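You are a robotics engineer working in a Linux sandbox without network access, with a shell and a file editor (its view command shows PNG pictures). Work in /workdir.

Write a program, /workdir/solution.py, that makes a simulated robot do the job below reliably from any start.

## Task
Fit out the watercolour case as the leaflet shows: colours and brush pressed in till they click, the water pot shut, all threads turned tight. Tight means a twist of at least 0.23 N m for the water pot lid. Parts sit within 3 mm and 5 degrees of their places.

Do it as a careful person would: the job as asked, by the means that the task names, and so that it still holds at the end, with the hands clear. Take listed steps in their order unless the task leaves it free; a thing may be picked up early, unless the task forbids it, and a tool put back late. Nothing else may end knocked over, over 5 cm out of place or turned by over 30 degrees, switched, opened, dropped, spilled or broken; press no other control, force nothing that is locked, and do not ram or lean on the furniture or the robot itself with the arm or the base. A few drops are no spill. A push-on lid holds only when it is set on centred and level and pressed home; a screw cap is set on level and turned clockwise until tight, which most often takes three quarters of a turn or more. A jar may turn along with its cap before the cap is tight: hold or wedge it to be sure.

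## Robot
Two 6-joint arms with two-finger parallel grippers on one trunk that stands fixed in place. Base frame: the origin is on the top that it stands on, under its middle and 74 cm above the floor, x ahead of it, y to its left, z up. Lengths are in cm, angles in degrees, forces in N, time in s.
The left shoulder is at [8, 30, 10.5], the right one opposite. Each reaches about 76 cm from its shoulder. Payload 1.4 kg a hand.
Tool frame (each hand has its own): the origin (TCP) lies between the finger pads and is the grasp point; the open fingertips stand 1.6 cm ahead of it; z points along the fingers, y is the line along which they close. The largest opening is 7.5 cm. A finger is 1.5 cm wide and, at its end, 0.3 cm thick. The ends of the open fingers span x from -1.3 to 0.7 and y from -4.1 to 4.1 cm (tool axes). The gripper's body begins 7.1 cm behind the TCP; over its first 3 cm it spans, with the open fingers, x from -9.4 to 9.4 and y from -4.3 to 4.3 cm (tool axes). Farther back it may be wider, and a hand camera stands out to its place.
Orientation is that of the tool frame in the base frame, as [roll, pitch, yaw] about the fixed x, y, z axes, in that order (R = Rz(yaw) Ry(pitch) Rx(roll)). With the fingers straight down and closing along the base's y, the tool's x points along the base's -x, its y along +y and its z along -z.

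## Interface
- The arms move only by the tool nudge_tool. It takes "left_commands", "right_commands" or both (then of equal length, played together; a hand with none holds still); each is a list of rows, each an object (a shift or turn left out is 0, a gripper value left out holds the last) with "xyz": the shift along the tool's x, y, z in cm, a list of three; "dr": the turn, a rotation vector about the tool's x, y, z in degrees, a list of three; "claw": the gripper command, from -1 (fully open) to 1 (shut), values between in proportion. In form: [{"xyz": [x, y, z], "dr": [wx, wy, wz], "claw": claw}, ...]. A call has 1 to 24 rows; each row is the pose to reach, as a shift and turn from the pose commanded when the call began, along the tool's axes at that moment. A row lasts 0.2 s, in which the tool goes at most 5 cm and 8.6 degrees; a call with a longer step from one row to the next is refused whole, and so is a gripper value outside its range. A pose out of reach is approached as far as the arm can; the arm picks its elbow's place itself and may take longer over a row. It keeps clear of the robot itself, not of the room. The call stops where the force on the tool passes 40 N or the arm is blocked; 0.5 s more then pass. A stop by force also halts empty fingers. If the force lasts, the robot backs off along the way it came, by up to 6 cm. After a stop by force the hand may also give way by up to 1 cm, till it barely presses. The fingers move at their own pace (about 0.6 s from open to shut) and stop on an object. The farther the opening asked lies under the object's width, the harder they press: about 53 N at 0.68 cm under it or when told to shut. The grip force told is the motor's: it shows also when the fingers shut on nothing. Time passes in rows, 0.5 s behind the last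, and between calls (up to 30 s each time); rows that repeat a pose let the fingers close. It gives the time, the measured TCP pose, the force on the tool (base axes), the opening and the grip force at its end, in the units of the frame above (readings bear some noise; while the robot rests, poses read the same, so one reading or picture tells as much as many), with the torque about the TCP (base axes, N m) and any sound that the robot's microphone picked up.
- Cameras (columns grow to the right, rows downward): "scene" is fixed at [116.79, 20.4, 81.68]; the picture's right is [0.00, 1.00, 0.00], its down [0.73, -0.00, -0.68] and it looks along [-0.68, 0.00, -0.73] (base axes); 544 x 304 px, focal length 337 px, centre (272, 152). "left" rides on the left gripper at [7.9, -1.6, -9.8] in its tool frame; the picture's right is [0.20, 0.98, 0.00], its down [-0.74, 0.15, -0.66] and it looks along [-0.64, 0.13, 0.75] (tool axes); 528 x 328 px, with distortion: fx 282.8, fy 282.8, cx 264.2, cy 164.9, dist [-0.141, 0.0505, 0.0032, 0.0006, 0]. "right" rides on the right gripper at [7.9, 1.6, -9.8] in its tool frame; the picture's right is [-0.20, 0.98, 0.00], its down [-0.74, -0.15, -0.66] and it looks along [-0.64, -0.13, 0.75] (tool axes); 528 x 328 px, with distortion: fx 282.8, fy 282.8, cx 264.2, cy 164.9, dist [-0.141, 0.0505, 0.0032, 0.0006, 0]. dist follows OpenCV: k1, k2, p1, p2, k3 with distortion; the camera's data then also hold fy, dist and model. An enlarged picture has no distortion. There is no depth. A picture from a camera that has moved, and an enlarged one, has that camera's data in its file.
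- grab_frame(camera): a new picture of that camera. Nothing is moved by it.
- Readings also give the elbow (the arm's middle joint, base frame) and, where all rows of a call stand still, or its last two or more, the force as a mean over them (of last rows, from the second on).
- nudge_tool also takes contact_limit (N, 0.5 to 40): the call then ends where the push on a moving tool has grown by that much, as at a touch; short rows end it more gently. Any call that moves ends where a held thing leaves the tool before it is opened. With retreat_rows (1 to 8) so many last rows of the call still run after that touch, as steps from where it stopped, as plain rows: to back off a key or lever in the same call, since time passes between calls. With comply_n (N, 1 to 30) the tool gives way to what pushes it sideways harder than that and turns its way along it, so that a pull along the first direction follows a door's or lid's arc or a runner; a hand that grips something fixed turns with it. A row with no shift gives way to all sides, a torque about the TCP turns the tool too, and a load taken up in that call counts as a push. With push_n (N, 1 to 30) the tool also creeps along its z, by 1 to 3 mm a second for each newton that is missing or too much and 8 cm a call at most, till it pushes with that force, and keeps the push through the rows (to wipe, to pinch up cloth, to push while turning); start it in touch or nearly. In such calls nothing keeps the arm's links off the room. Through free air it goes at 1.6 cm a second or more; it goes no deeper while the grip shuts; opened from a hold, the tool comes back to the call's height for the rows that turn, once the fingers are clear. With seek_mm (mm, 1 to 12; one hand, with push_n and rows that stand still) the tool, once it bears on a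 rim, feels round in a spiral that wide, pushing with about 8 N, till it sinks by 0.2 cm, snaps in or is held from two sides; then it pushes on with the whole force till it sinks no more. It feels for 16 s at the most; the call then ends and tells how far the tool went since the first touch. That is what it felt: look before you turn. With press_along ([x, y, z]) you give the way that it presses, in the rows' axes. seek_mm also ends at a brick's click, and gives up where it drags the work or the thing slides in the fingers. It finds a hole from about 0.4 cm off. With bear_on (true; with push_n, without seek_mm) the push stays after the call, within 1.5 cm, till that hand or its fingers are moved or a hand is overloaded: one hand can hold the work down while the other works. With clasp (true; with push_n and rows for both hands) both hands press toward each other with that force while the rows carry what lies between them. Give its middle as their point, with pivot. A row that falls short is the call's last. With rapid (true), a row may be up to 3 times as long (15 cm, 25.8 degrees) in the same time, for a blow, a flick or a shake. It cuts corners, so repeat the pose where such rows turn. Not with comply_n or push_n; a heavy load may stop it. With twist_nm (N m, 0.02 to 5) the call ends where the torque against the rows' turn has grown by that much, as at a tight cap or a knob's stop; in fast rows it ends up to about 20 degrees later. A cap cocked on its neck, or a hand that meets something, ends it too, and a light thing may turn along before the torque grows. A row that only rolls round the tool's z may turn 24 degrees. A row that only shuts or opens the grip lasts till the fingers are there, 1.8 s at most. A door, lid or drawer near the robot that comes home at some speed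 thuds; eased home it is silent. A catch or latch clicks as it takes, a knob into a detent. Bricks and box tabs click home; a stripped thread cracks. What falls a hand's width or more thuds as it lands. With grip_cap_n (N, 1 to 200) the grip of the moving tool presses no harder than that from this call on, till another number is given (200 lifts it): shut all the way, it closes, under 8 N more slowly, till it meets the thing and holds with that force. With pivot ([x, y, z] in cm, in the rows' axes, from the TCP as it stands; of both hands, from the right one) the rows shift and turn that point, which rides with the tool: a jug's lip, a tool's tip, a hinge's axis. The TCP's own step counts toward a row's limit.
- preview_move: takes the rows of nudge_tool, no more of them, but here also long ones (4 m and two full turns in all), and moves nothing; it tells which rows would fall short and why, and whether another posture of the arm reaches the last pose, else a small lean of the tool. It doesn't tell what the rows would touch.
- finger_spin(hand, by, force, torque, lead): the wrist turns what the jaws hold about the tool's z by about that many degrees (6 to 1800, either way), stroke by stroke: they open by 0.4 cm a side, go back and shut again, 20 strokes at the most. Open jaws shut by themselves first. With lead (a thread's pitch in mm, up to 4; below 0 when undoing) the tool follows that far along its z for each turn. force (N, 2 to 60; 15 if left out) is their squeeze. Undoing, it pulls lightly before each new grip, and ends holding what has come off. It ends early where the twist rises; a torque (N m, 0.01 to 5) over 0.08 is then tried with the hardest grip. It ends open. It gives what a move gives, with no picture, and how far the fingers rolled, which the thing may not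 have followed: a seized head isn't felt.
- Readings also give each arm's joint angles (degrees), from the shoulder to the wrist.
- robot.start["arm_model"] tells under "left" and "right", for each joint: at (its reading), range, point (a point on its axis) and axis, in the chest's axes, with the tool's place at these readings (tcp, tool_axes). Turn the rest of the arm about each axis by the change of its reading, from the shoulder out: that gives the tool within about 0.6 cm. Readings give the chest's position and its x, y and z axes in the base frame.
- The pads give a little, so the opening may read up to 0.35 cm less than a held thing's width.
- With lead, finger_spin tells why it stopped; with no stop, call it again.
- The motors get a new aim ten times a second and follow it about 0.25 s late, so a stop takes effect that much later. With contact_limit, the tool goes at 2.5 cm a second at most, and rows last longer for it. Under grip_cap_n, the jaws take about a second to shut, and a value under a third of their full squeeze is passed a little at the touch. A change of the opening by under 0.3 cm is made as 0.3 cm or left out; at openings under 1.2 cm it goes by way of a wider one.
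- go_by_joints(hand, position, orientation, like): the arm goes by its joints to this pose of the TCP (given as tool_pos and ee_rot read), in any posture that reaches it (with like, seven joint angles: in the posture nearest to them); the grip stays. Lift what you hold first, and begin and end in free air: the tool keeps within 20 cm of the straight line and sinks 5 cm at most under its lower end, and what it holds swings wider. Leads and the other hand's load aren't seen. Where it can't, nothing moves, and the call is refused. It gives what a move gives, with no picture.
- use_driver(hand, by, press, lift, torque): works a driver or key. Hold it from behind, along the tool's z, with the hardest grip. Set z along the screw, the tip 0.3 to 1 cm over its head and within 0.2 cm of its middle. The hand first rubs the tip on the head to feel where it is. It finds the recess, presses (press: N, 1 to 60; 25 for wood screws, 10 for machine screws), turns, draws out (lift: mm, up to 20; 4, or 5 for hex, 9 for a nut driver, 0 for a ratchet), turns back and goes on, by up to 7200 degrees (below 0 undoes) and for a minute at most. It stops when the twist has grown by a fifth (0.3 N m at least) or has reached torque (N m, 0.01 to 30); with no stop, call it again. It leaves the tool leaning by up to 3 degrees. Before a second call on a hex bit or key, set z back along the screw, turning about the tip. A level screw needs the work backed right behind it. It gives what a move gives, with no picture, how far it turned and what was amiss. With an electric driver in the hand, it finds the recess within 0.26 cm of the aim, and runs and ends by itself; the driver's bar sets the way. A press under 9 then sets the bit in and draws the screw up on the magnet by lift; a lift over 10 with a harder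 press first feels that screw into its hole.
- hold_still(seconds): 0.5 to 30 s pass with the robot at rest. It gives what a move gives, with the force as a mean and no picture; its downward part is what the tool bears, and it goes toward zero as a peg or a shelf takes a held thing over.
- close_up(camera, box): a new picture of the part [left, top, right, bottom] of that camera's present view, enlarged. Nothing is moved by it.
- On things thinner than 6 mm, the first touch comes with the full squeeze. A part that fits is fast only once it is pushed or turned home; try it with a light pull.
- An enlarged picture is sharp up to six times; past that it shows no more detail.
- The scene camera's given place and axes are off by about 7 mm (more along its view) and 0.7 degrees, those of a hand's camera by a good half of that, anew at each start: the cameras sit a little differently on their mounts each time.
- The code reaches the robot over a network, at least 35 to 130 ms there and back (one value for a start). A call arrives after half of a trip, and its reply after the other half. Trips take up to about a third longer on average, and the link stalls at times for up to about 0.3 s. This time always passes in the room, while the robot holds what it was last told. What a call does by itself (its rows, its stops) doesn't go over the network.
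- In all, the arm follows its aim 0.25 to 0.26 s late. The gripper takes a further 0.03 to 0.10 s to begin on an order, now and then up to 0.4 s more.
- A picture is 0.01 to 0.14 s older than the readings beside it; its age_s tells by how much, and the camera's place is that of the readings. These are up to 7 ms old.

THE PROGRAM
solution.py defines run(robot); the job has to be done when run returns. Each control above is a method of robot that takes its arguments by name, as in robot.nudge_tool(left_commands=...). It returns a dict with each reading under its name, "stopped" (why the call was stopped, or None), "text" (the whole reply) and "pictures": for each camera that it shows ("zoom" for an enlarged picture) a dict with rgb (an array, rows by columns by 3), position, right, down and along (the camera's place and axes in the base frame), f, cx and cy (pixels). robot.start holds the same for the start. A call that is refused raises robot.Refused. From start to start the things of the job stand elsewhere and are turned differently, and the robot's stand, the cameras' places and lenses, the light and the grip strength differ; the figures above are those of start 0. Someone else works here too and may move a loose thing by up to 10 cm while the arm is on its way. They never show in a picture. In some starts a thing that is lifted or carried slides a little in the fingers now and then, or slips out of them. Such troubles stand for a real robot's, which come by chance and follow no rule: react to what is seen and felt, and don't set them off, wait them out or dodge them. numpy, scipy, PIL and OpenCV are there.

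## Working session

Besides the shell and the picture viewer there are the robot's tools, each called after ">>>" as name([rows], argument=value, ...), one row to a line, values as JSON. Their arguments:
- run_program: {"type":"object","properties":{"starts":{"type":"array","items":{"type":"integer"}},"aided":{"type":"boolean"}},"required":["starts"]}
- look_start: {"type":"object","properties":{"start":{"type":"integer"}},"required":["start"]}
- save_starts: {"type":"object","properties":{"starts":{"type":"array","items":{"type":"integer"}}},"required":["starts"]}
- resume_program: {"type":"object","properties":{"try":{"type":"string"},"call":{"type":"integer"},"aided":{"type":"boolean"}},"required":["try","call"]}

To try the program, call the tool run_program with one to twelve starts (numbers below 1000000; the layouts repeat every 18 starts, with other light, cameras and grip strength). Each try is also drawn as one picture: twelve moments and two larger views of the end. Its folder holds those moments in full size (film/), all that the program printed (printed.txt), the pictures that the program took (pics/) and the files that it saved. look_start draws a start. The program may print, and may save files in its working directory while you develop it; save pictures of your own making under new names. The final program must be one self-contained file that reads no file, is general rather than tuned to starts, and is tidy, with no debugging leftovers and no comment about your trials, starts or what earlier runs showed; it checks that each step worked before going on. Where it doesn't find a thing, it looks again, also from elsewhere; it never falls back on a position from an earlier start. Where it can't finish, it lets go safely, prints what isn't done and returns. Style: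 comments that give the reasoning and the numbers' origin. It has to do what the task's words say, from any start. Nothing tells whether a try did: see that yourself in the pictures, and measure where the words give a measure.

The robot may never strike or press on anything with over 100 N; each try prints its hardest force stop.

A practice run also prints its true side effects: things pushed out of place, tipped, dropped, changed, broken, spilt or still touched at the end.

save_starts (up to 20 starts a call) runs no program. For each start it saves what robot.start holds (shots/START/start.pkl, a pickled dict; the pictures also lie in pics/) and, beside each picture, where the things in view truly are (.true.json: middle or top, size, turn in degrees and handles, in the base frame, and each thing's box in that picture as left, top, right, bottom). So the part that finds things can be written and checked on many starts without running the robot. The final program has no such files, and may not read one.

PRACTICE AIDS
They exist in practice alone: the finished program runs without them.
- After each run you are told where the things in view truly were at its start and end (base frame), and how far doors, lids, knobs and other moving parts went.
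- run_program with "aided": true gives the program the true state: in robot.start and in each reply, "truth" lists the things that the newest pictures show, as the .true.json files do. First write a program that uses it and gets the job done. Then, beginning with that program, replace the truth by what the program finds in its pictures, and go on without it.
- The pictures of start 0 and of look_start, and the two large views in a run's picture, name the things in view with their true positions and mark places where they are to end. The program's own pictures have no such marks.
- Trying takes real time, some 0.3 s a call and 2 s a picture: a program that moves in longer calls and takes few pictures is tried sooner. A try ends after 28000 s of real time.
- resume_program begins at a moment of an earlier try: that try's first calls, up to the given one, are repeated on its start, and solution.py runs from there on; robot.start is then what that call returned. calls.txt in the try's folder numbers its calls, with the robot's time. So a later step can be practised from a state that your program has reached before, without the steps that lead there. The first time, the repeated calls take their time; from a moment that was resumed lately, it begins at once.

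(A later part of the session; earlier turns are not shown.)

```bash
cd /workdir && cat src/i_job.py
```

```text
# ======================================================================================
# The job
# ======================================================================================

CLOCKWISE = np.arange(0, -360, -10)  # azimuths of the tool as it turns the lid
LID_GRASP = grasp(0.0, 0.0, 0.3)
# The second hand holds the pot low and a little from below, with its fingertips 1.2 cm past the
# axis. That keeps it over 1 cm from the first, however that is turned.
POT_GRASP = tool(1.2 * UP, 0, 102) @ pose(p=(0, 0, -0.4))
STAND_OFF = pose(p=(0, 0, -10))  # where the second hand waits, from its hold on the pot
TIGHT = 0.46  # N m: twice the 0.23 that is asked, as friction puts the reading off by up to 0.15


class Job(Handler):
    def __init__(self, robot):
        super().__init__(robot)
        self.tight = False

    # ---------------------------------------------------------------- into the case

    def clicked(self):
        return any("snap" in sound or "click" in sound for sound in self.robot.heard)

    def press(self, forces):
        """Press down ever harder, till the click."""
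        for force in forces:
            if self.clicked() or self.hand.bear([-force * UP] * 2):
                break
        self.hand.relax()

    def lay_in(self, name, seats, depth):
        """Fetch a part and lower it into one of its seats (poses in the case's frame), which begin
        that much higher. It ends with the part there, still held."""
        hand, (G, widths) = self.hand, grasps_of(name)
        # A hand that leans little sees and presses best.
        possible = self.costs((self.things["case"] @ seats[:2, None] @ G).reshape(-1, 4, 4), widths.min() + self.RELEASE, [name]) < np.inf
        if not possible.any():
            raise Trouble(f"the place of the {name} is out of reach")
        steepest = max(np.resize(tilt_of(G), len(possible))[possible].min() + 11, 31)
        seat = seats[self.fetch(name, lambda: self.things["case"] @ seats, steepest)]

        def target(rise):
            return shifted(self.things["case"] @ seat @ inv(self.in_hand), rise * UP)

        for _ in range(4):
            aimed = target(0)
            if not self.hover(aimed):
                raise Trouble(f"the hand can't bring the {name} to its place")
            self.look()
            self.see_load(self.view)
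            if not self.see_case(self.view):
                self.look_at_case()
                aimed = target(0)
                self.hover(aimed)
            if norm(target(0)[:3, 3] - aimed[:3, 3]) < 1:
                break
        if self.costs(target(0)[None], hand.opening + self.RELEASE, [name])[0] == np.inf:
            raise Trouble(f"the hand has no room at the place of the {name}")
        hand.settle(target(depth + 1.6), 0.2)
        for _ in range(3):
            hand.settle(target(depth + 0.4), 0.07)
            view = hand.look()
            self.see_load(view)
            self.see_case(view)
            if norm((target(0) - hand.pose)[:2, 3]) < 0.1:
                break
        self.robot.heard.clear()
        hand.follow(hand.line(target(0)), 0.2)
        # A light push to each side in turn lets it slide off the lead-in; a firmer one, off the rim.
        # Nothing guides the brush lengthwise, so that is only pushed across.
        for push, count in ((1.5, 4), (3.0, 8)):
            if not self.clicked():
                angles = [90, 270] if name == "brush" else [0, 180, 90, 270, 45, 225, 135, 315][:count]
                sides = push * heading(yaw_of(self.things["case"]) + np.repeat(angles, 2))
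                hand.bear(np.r_[sides, [[0, 0, 0]]] - 3 * UP)
            off = (hand.pose - target(0))[:3, 3]  # the well's walls keep it within 0.25 cm
            if self.clicked() or off[2] < 0.5 * depth and norm(off[:2]) < 0.35:
                return seat
        raise Trouble(f"the {name} doesn't go into its place")

    def press_on_top(self, name, point):
        """Press a part that lies in its place with the shut fingertips."""
        hand = self.hand
        T = touches(point, *grid(np.arange(0, 360, 15), np.arange(0, 41, 5), [0]))
        cost = self.costs(T, 0, [name])
        hand.grip = 1
        if cost.min() == np.inf or not self.hover(T[cost.argmin()]):
            raise Trouble(f"the fingertips don't reach the {name}")
        hand.settle(shifted(T[cost.argmin()], 0.6 * UP), 0.15)
        hand.follow(hand.line(shifted(T[cost.argmin()], -0.2 * UP)), 0.15)
        self.press((5, 14, 19, 24, 30))
        self.rise()

    def press_brush(self, seat):
        """It clicks only within 0.25 cm of its place, and a camera that looks along it can't tell
        that for sure. So if it doesn't, ease it up, shift it between the clips and press again."""
        for along in (0, 0.3, -0.3, 0.6, -0.6):
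            if along:
                T = seat @ level(along, 0) @ inv(self.in_hand)
                self.hand.settle(shifted(T, 0.4 * UP), 0.1)
                self.hand.follow(self.hand.line(T), 0.2)
            self.press((8, 13, 19))
            if self.clicked():
                return

    def click_in(self, name):
        """Press a colour into its well, or the brush into its clips."""
        if name == "brush":
            seat = self.lay_in(name, level(*BRUSH_SEAT)[None], CLIP_TOP - BRUSH_SEAT[2])
            self.press_brush(self.things["case"] @ seat)
        else:
            seat = self.lay_in(name, level(*WELLS[name], np.array([0, 180])), BOARD[2] - WELLS[name][2])
            self.press((8, 13, 18, 23))
        self.let_go()
        self.things[name] = self.things["case"] @ seat
        if not self.clicked():
            self.press_on_top(name, carry(self.things[name], UP * HEIGHTS[name]))
        if not self.clicked():
            raise Trouble(f"the {name} doesn't click")
        self.seated.add(name)

    def seat_pot(self):
        name = "shut pot"
        if self.held:  # it hangs askew after the twisting; the table squares it
            self.set_down(self.free_spots(name))
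        seat = self.lay_in(name, level(*RING, np.arange(0, 360, 30)), RING_TOP - RING[2])
        self.hand.bear([-5 * UP] * 2)
        self.hand.relax()
        self.let_go()
        # Nothing clicks here, so look. A pot that stood on the ring would be 1.1 cm higher or 0.5 cm off.
        self.look()
        self.see_case(self.view)
        self.things[name] = self.things["case"] @ seat
        fit = fit_round(self.view, self.things[name], name, (0.6, 0.6, 0.6, 0, 0, 0), 14)
        off = carry(inv(self.things[name]), fit.T[:3, 3])
        DEBUG(self, ('seat', fit.share, *off))
        if fit.share < 0.5 or norm(off[:2]) > 0.45 or off[2] > 0.6:
            if fit.share >= 0.5:
                self.things[name] = fit.T
            raise Trouble("the pot doesn't stand in its ring")
        self.seated.add(name)

    # ---------------------------------------------------------------- the lid

    def ready_other_hand(self):
        """Calibrate the other arm too. Both arms see the case, which ties their maps together."""
        self.tuck()
        with self.other_hand() as hand:
            hand.frame = np.eye(4)
            try:
                case = self.calibrate()[2]
            finally:
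                self.tuck()
        self.look_at_case()
        frame = upright(self.things["case"]) @ inv(case)
        span = norm(carry(frame, WAIST[hand.side]) - WAIST[self.hand.side])
        if abs(span - norm(WAIST["left"] - WAIST["right"])) > 1.5 or abs(yaw_of(frame)) > 14:
            raise Trouble("the arms disagree on where the case is")
        hand.frame = frame

    def turns_at(self, pot, without):
        """The longest run of azimuths through which the hand can turn the lid of a pot at this pose."""
        possible = self.costs(pot @ level(0, 0, LID_SHUT, CLOCKWISE) @ LID_GRASP, 2 * LID_RADIUS + self.OPEN, without) < np.inf
        lengths = np.cumprod([np.roll(possible, -k) for k in range(len(possible))], axis=0).sum(0)
        return CLOCKWISE[lengths.argmax()] + CLOCKWISE[:lengths.max()]

    def fetch_upright(self, name, goals):
        """Take a round thing with the fingers straight down; its azimuth then counts as the tool's."""
        self.fetch(name, goals, 1)
        self.in_hand = self.in_hand @ level(0, 0, 0, yaw_of(inv(self.in_hand) @ pose(FINGERS_DOWN)))

    def regrip_lid(self, lids):
        """Open the fingers, turn back through these poses of the lid, and grip it at the first."""
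        hand = self.hand
        hand.set_opening(2 * LID_RADIUS + self.OPEN)
        hand.follow(inverse(hand.base, lids[::-1] @ LID_GRASP))
        hand.settle(lids[0] @ LID_GRASP, 0.12)
        hand.set_opening(0)
        if abs(hand.opening - self.width) > 0.3:
            raise Trouble("the grip missed the lid")

    def set_lid_on(self, azimuth):
        """The lid has 0.1 cm of play on the neck, less than the hand may miss by, and it doesn't slide on
        the rim. So it comes down leaning, till its low edge hangs beside the neck. That edge draws the
        light pot along by 1.2 cm, which centres it, while the lid swings down level."""
        hand, sides = self.hand, np.arange(0, 360, 30)[:, None]
        # How far that edge is outside the neck and below its rim, and the lean: over, down, in, and the swing.
        out, below, lean = np.r_[[[0.9, -0.5, 25], [0.9, 0.55, 25]], np.linspace([-0.6, 0.55, 25], [-1.2, 0.45, 0], 11)].T
        ways = (level(*self.things["pot"][:2, 3], POT_HEIGHT, sides) @ level(NECK_RADIUS + out, 0, -below)
                @ pose(rot(1, lean)) @ level(-NECK_RADIUS, 0, 0, azimuth - sides) @ inv(self.in_hand))
        ends = (ways[:, -1] @ self.in_hand)[:, :3, 3] * [1, 1, 0] + 0.5 * UP
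        room = np.min([distance(ends, o) for o in self.space(without=["pot"]).obstacles], axis=0)
        cost = self.costs(ways[:, 1], hand.opening, ["pot"]) + self.costs(ways[:, -1], hand.opening, ["pot"])
        over, down, hooked, *swing = ways[np.argmin(cost + 5 * np.maximum(POT_RADIUS + 1.5 - room, 0))]
        hand.settle(over, 0.15)
        hand.follow(hand.line(down), 0.15)
        hand.follow(hand.line(hooked), 0.1)
        hand.follow(inverse(hand.base, np.array(swing)), 0.25)

    def screw_lid(self):
        """Set the lid on the pot and run it down its thread. It ends with the fingers still on it."""
        hand = self.hand
        if "pot" not in self.things:
            self.search("pot")

        def turns(pot):
            return self.turns_at(level(*pot[:2, 3]), ["pot", "lid"])

        if len(turns(self.things["pot"])) < 14:
            spots = self.free_spots("pot").reshape(-1, 12, 4, 4)
            room = np.array([len(turns(spot[0])) for spot in spots])
            spots = spots[room >= min(room.max(), 16)].reshape(-1, 4, 4)
            self.fetch("pot", lambda: spots)
            self.set_down(spots)

        def lid_at(height, azimuth):
            return level(*self.things["pot"][:2, 3], height, azimuth)

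        self.fetch_upright("lid", lambda: lid_at(LID_SET, CLOCKWISE[::3]))
        for _ in range(3):
            azimuths = turns(self.things["pot"])[1:-1]
            if len(azimuths) < 7:
                raise Trouble("no room to turn the lid")
            self.travel(inverse(hand.base, lid_at(11.5, azimuths[0]) @ inv(self.in_hand)))  # lower down, the lid hides the pot
            if self.refind("pot"):
                break
        else:
            raise Trouble("the pot doesn't stay in its place")
        self.see_load(self.view)
        hand.move(lid_at(LID_SET + 2.5, azimuths[0]) @ inv(self.in_hand))
        self.see_load(hand.look())
        self.set_lid_on(azimuths[0])
        self.round = ["shut pot"]
        try:
            self.run_down(azimuths)
        except Trouble:
            self.let_go()
            raise
        finally:
            self.lost_at["shut pot"] = self.things.pop("pot")[:3, 3]
            self.things.pop("lid", None)
        self.held, self.in_hand = "shut pot", self.in_hand @ level(0, 0, -LID_SHUT)

    def run_down(self, azimuths):
        """The thread takes a turn and a half. Pressed down with 16 N, the pot stands still for that
        and then slips round on the table, at about 0.12 N m."""
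        hand, turned = self.hand, 0
        while turned < 640:
            if turned:
                self.regrip_lid(level(*(hand.pose @ self.in_hand)[:2, 3], max(LID_SET - PITCH * turned / 360, LID_SHUT), azimuths))
                self.in_hand = inv(LID_GRASP)
            hand.bear([-6 * UP])
            way = level(*(hand.pose @ self.in_hand)[:3, 3], azimuths[1:]) @ inv(self.in_hand)
            if hand.follow(inverse(hand.base, way), press=16):
                raise Trouble("turning the lid was stopped: " + hand.reply["stopped"])
            hand.relax()
            turned += azimuths[0] - azimuths[-1]
            if (hand.pose @ self.in_hand)[2, 3] > LID_SET + 0.05:
                return  # it seems to ride on the rim, 0.3 cm higher, and would fall off if it were let go

    def lift_by_lid(self):
        """If the thread has taken, the pot comes along. One that stays behind shows clear of the lid
        and of the picture's edge from 8 cm up and 1.5 cm back, or from 4 and 3."""
        self.rise(2)
        back, up = grid(np.arange(0, 3.1, 0.5), [8, 6, 4])
        Q = inverse(self.hand.base, upright(self.hand.pose @ self.in_hand) @ level(back, 0, up) @ inv(self.in_hand))
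        awkward = (self.hand.room(Q) < 3) | (self.space().gap(Q) < 2)
        self.travel(Q[np.argmin(np.abs(back + 0.4 * up - 4.7) + 9 * awkward)])
        self.round = ["pot"]
        self.look()
        if "pot" in self.seen:
            self.held, self.round, self.in_hand = "lid", ["lid", "pot"], self.in_hand @ level(0, 0, LID_SHUT)
            raise Trouble("the lid's thread has not taken")
        self.round = ["shut pot"]

    def meeting(self):
        """A pose of the pot in the air where the other hand can hold it, and the azimuths through
        which this one can turn its lid. So high up, the wrist needs the pot to lean a little."""
        x, y, z, turn, lean = grid(np.arange(24, 47, 4), np.arange(-28, 29, 4), [9, 12, 15], [-20, 0, 20], [10, 20, 30])
        feet = np.c_[x, y, z]
        out, across = (bearing(feet - WAIST[hand.side]) for hand in (self.hand, self.other))
        pots = pose(rot(2, out) @ rot(1, -lean) @ rot(2, across + turn - out), feet)
        with self.other_hand():
            cost = self.costs(pots @ POT_GRASP, 7.5, ["other arm"]) + self.costs(pots @ POT_GRASP @ STAND_OFF, 7.5, [])
        cost += self.costs(pots @ level(0, 0, LID_SHUT, out - across - turn) @ LID_GRASP, 2 * LID_RADIUS + self.OPEN, ["other arm"])
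        cost += (lean / 20) ** 2 + 0.03 * norm(feet - self.hand.pose[:3, 3], axis=1)
        cost[self.over_table(feet) < 2] = np.inf
        for k in np.argsort(cost)[:40]:
            azimuths = self.turns_at(pots[k], ["other arm"])
            if cost[k] < np.inf and len(azimuths) >= 14:
                return pots[k], azimuths[len(azimuths) // 2 - 6:][:12]
        raise Trouble("no room for both hands at the pot")

    def tighten(self):
        """The table can't hold the pot against the twist that is asked, so the other hand does."""
        hand, (pot, azimuths) = self.hand, self.meeting()

        def twist_read():
            return hand.reply[hand.side + "_moment"] @ pot[:3, 2]

        with self.other_hand() as other:
            other.grip = -1
            self.travel(inverse(other.base, pot @ POT_GRASP @ STAND_OFF))
        try:
            self.travel(inverse(hand.base, pot @ level(0, 0, 0, azimuths[0]) @ inv(self.in_hand)))
            self.see_load(hand.look())
            # A turn in free air shows how much of the twist that is read is the wrist's own friction.
            hand.move(pot @ level(0, 0, 0, azimuths[1]) @ inv(self.in_hand))
            friction = twist_read()
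            pot[:3, 3] = (hand.pose @ self.in_hand)[:3, 3]
            other.settle(pot @ POT_GRASP @ pose(p=(0, 0, -4)), 0.3)
            other.settle(pot @ POT_GRASP, 0.25)
            other.set_opening(0)
            DEBUG(self, ('gripped', friction))
            if not -0.45 < other.opening - 2 * POT_RADIUS < 0.25:
                raise Trouble("the other hand missed the pot")
            for stroke in range(8):
                if stroke:
                    self.regrip_lid(hand.pose @ self.in_hand @ level(0, 0, LID_SHUT, azimuths[1:] - azimuths[-1]))
                    self.in_hand = inv(level(0, 0, LID_SHUT) @ LID_GRASP)
                start = hand.pose @ self.in_hand
                # The twist grows by about 0.06 N m in each of these steps, and by 0.3 at the thread's end.
                for angle in np.arange(4, azimuths[1] - azimuths[-1] + 1, 4):
                    if hand.follow(inverse(hand.base, start @ level(0, 0, 0, -angle) @ inv(self.in_hand))):
                        raise Trouble("tightening was stopped: " + hand.reply["stopped"])
                    DEBUG(self, (angle, twist_read() - friction))
                    if twist_read() - friction >= TIGHT:
                        self.tight = True
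                        break
                hand.relax()
                if self.tight:
                    return
            raise Trouble("the lid doesn't get tight")
        finally:
            if hand.grip < 1:  # a mishap between two strokes: the pot must not fall
                hand.set_opening(0)
            with self.other_hand():
                other.set_opening(7.5)
                if norm(other.pose[:3, 3] - pot[:3, 3]) < 8:
                    other.move(other.pose @ STAND_OFF)
                self.tuck()

    def shut_pot(self):
        name = "shut pot"
        if name in self.round and self.held != name:  # after a mishap: see whether the lid is still on
            self.round = ROUND
            with contextlib.suppress(Trouble):
                self.search(name, "pot")
            self.round = ["lid", "pot"] if "pot" in self.things else [name]
        if self.tight:
            return
        if self.held != name:
            if name in self.round:
                self.fetch_upright(name, lambda: self.free_spots(name))
            else:
                self.screw_lid()
            self.lift_by_lid()
        self.tighten()

    # ---------------------------------------------------------------- the whole

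    def recover(self):
        """Get the hand clear after a step has failed."""
        self.robot.hold_still(seconds=0.5)
        self.hand.aim = None
        self.still_held()
        if self.hand.pose[2, 3] < 8:
            self.rise()

    def attempt(self, step, *arguments):
        """Do a step, and again if it fails; tells whether it worked."""
        for failures in range(6):
            try:
                if failures in (2, 4) and self.held:  # it may sit otherwise than it seems to; a fresh grip mends that
                    self.set_down(self.free_spots(self.held))
                step(*arguments)
                return True
            except Exception as trouble:  # a fit that breaks down must not leave a part in the hand either
                print(f"{step.__name__}: {trouble}")
                DEBUG(self, trouble)
                with contextlib.suppress(Trouble):
                    self.recover()
        return False

    def clear_off(self):
        if self.held:
            self.set_down(self.free_spots(self.held))
        self.tuck()


def run(robot):
    job = Job(robot)
    if not job.attempt(job.survey):
        print("Not done: the case was not found, so nothing is fitted.")
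        return
    # What fails at first gets a second turn, when the table is emptier.
    for name in 2 * ORDER + 2 * ["brush"]:
        if name not in job.seated:
            job.attempt(job.click_in, name)
    if job.attempt(job.ready_other_hand) and job.attempt(job.shut_pot):
        job.attempt(job.seat_pot)
    job.attempt(job.clear_off)
    undone = [name for name in ORDER + ["brush", "shut pot"] if name not in job.seated]
    if not job.tight:
        print("Not done: the pot's lid is not on tight.")
    print("Not in place: " + ", ".join(undone) if undone else "All parts are in place.")


def DEBUG(*a): pass
```

```bash
cd /workdir && cat dev/ed.py && grep -n "covariance" dev/*.py | head; grep -n "options\|\*\*k" dev/log.py; awk 'length>120 {print FILENAME":"FNR":"length": "$0}' src/*.py
```

```text
def sub(f,a,b,c=1):
    f='/workdir/src/'+f+'.py' if '/' not in f else f
    s=open(f).read(); assert a in s,(f,a); assert c!=1 or s.count(a)==1,(f,a,s.count(a)); open(f,'w').write(s.replace(a,b))
def cut(f,a,b,new):
    """replace from a up to (not including) b; b None = end"""
    f='/workdir/src/'+f+'.py' if '/' not in f else f
    s=open(f).read(); i=s.index(a); j=len(s) if b is None else s.index(b,i+1); open(f,'w').write(s[:i]+new+s[j:])
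4:np.set_printoptions(precision=2, suppress=True, linewidth=170)
18:    def call(**k):
20:        r = f(**k)
31:def _lfollow(self, way, pace=1.0, press=0.0, **k):
32:    before = self.read; sense0 = self.sense; r = _follow(self, way, pace, press, **k)
53:def traced(cls, name, show=lambda *a, **k: ''):
55:    def g(self, *a, **k):
56:        print(' .', CALLS[0], name, show(self, *a, **k), end=''); return f(self, *a, **k)
src/c1_view.py:24:133:             cv2.circle(mask, np.clip(self.pixels(centre), -9999, 9999).astype(int).tolist(), int(radius * self.scale(centre)), 1, -1)
src/c2_find.py:39:128:     brown = cv2.blur(((green < 0.7 * red) & (green > 0.4 * red) & (blue < 0.8 * green) & (red > 50)).astype(np.float32), (3, 3))
src/c2_find.py:189:125:     # The lid's side mirrors the table. Against the pot it is dark only in blue, in which the shade on the table is dark too.
src/c2_find.py:236:121:         contours, nesting = cv2.findContours((image < threshold).astype(np.uint8), cv2.RETR_CCOMP, cv2.CHAIN_APPROX_NONE)
src/c2_find.py:261:126:         for _, flat in spots(view, view.rgb[..., channel], (50, 75, 100, 130, 165, 185, 205, 228), ground + BLOCK[2], (3, 8)):
src/c2_find.py:317:127:             T = level(*centre, height, angle + 90 * (sides[0] < sides[1]) + turn) @ level(-(HANDLE_END + BRUSH_ENDS[0]) / 2, 0)
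src/c2_find.py:327:124:     inner, outer = (view.pixels(np.concatenate([points + k * normals + at * [1, 1, 0] + 0.5 * UP for at in WAIST.values()]))
src/c3_held.py:16:122:                         + [top / 2 * (1 + 0.6 * t) + s * side * (width - 0.02) + front * (depth - 0.02) for s in (1, -1)])
src/c3_held.py:23:123:         return np.array(arcs(MOUTH_RADIUS, POT_HEIGHT, (0, 40, -40, 140, -140, 180)) + arcs(POT_RADIUS, 0.1, (0, 25, -25)))
src/c3_held.py:24:125:     rims = arcs(LID_RADIUS, HEIGHTS[name] - LID_HEIGHT, (0, 30, -30, 58, -58)) + arcs(LID_RADIUS, HEIGHTS[name], (165, -165))
src/c3_held.py:38:141:     for steps, counts in (((0.1, 0.1, 0.1, 6), (10, 1, 8, 4)), ((0.04, 0.04, 0.05, 2), (3, 2, 3, 2)), ((0.02, 0.02, 0.02, 1), (2, 1, 2, 1))):
src/c3_held.py:53:121:         k = (strength - 0.02 * np.minimum(np.abs(slides) / [0.3, 0.2, 0.15, 2], 2) @ [1, 1, 1, 2 if name == "lid" else 1]
src/f_hand.py:127:126:             return np.r_[x[:count], x[count:] / 100, (off / [0.1, 0.1, 0.1, 0.25, 0.25, 0.25]).ravel()]  # a picture's scatter
src/f_hand.py:186:140:         rows = np.max([norm(steps[:, :3], axis=1) / 3.6, norm(steps[:, 3:], axis=1) / 6.5, np.abs(np.diff(way, axis=0)).max(1) / 8], axis=0)
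src/g_world.py:66:125:         turn, tilt, roll, distance = np.c_[[a, t, 0 * a, d], grid([-15, 0, 15], [30, 45, 60], [-90, -60, 60, 90], distances)]
src/g_world.py:70:121:         T[:, :3, 3] = point - (T[:, :3, :3] @ (CAMERA_IN_TOOL[hand.side] + distance[:, None] * sight)[..., None])[..., 0]
src/g_world.py:109:121:         found = find_blocks(view, lambda p: elsewhere(p) or norm(p - view.eye) > 38, True) if lost & set(COLOURS) else []
src/g_world.py:128:135:             if name != self.held and not {name, *old} & (seen | self.seated) and all(doubt < self.doubts.get(n, 9) + 0.7 for n in old):
src/g_world.py:159:125:         spots = spots[(away > 12) & (away < 78) & (spots[:, 0] > 3) & (norm(spots - self.things["case"][:3, 3], axis=1) < 50)
src/g_world.py:168:122:                 spots = spots[~(self.view.shows(spots, 45) & open_view & (norm(spots - self.view.eye, axis=1) < far + 9))]
src/g_world.py:198:121:             if self.face(carry(self.things["case"], WELLS["pink"]), (24, 30), tried) and self.see_case(self.hand.look()):
src/g_world.py:217:121:         view = View(self.robot.close_up(camera="scene", box=[int(v) for v in box])["pictures"]["zoom"] if box is not None
src/g_world.py:308:122:         self.things["leaflet"] = find_leaflet([scene, self.scene_view()], around(self.things["leaflet"], 10, 2, 18, 6))[0]
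src/h_job.py:65:124:                 + np.maximum(Q[0, :, 2] / 20 - 6, 0) ** 2)  # an elbow folded past 120 degrees brings the hand near the body
src/h_job.py:68:127:             refused |= (norm(poses[:, :3, 3] - T[:3, 3], axis=1) < 1) & (norm(poses[:, :3, :3] - T[:3, :3], axis=(1, 2)) < 0.3)
src/h_job.py:90:132:         cost = self.costs(poses, self.hand.opening + self.RELEASE, [self.held]) + np.where(tilt_of(poses) > steepest + 4, np.inf, 0)
src/h_job.py:166:142:             if name == "brush" and self.things[name][2, 3] < BOARD[2]:  # one picture hardly tells whether it lies on its rest or on the table
src/h_job.py:245:121:                 edge = LID_RADIUS if name in ROUND else np.abs(heading(angle[k] - yaw_of(self.things[name]))) @ BLOCK / 2
src/h_job.py:321:122:                 return self.put_aside(next((n for n in movable if self.within_reach(name, strokes, [n])), movable[0]), at)
src/i_job.py:38:138:         possible = self.costs((self.things["case"] @ seats[:2, None] @ G).reshape(-1, 4, 4), widths.min() + self.RELEASE, [name]) < np.inf
src/i_job.py:165:127:         possible = self.costs(pot @ level(0, 0, LID_SHUT, CLOCKWISE) @ LID_GRASP, 2 * LID_RADIUS + self.OPEN, without) < np.inf
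src/i_job.py:190:122:         out, below, lean = np.r_[[[0.9, -0.5, 25], [0.9, 0.55, 25]], np.linspace([-0.6, 0.55, 25], [-1.2, 0.45, 0], 11)].T
src/i_job.py:226:127:             self.travel(inverse(hand.base, lid_at(11.5, azimuths[0]) @ inv(self.in_hand)))  # lower down, the lid hides the pot
src/i_job.py:252:131:                 self.regrip_lid(level(*(hand.pose @ self.in_hand)[:2, 3], max(LID_SET - PITCH * turned / 360, LID_SHUT), azimuths))
src/i_job.py:287:132:         cost += self.costs(pots @ level(0, 0, LID_SHUT, out - across - turn) @ LID_GRASP, 2 * LID_RADIUS + self.OPEN, ["other arm"])
```

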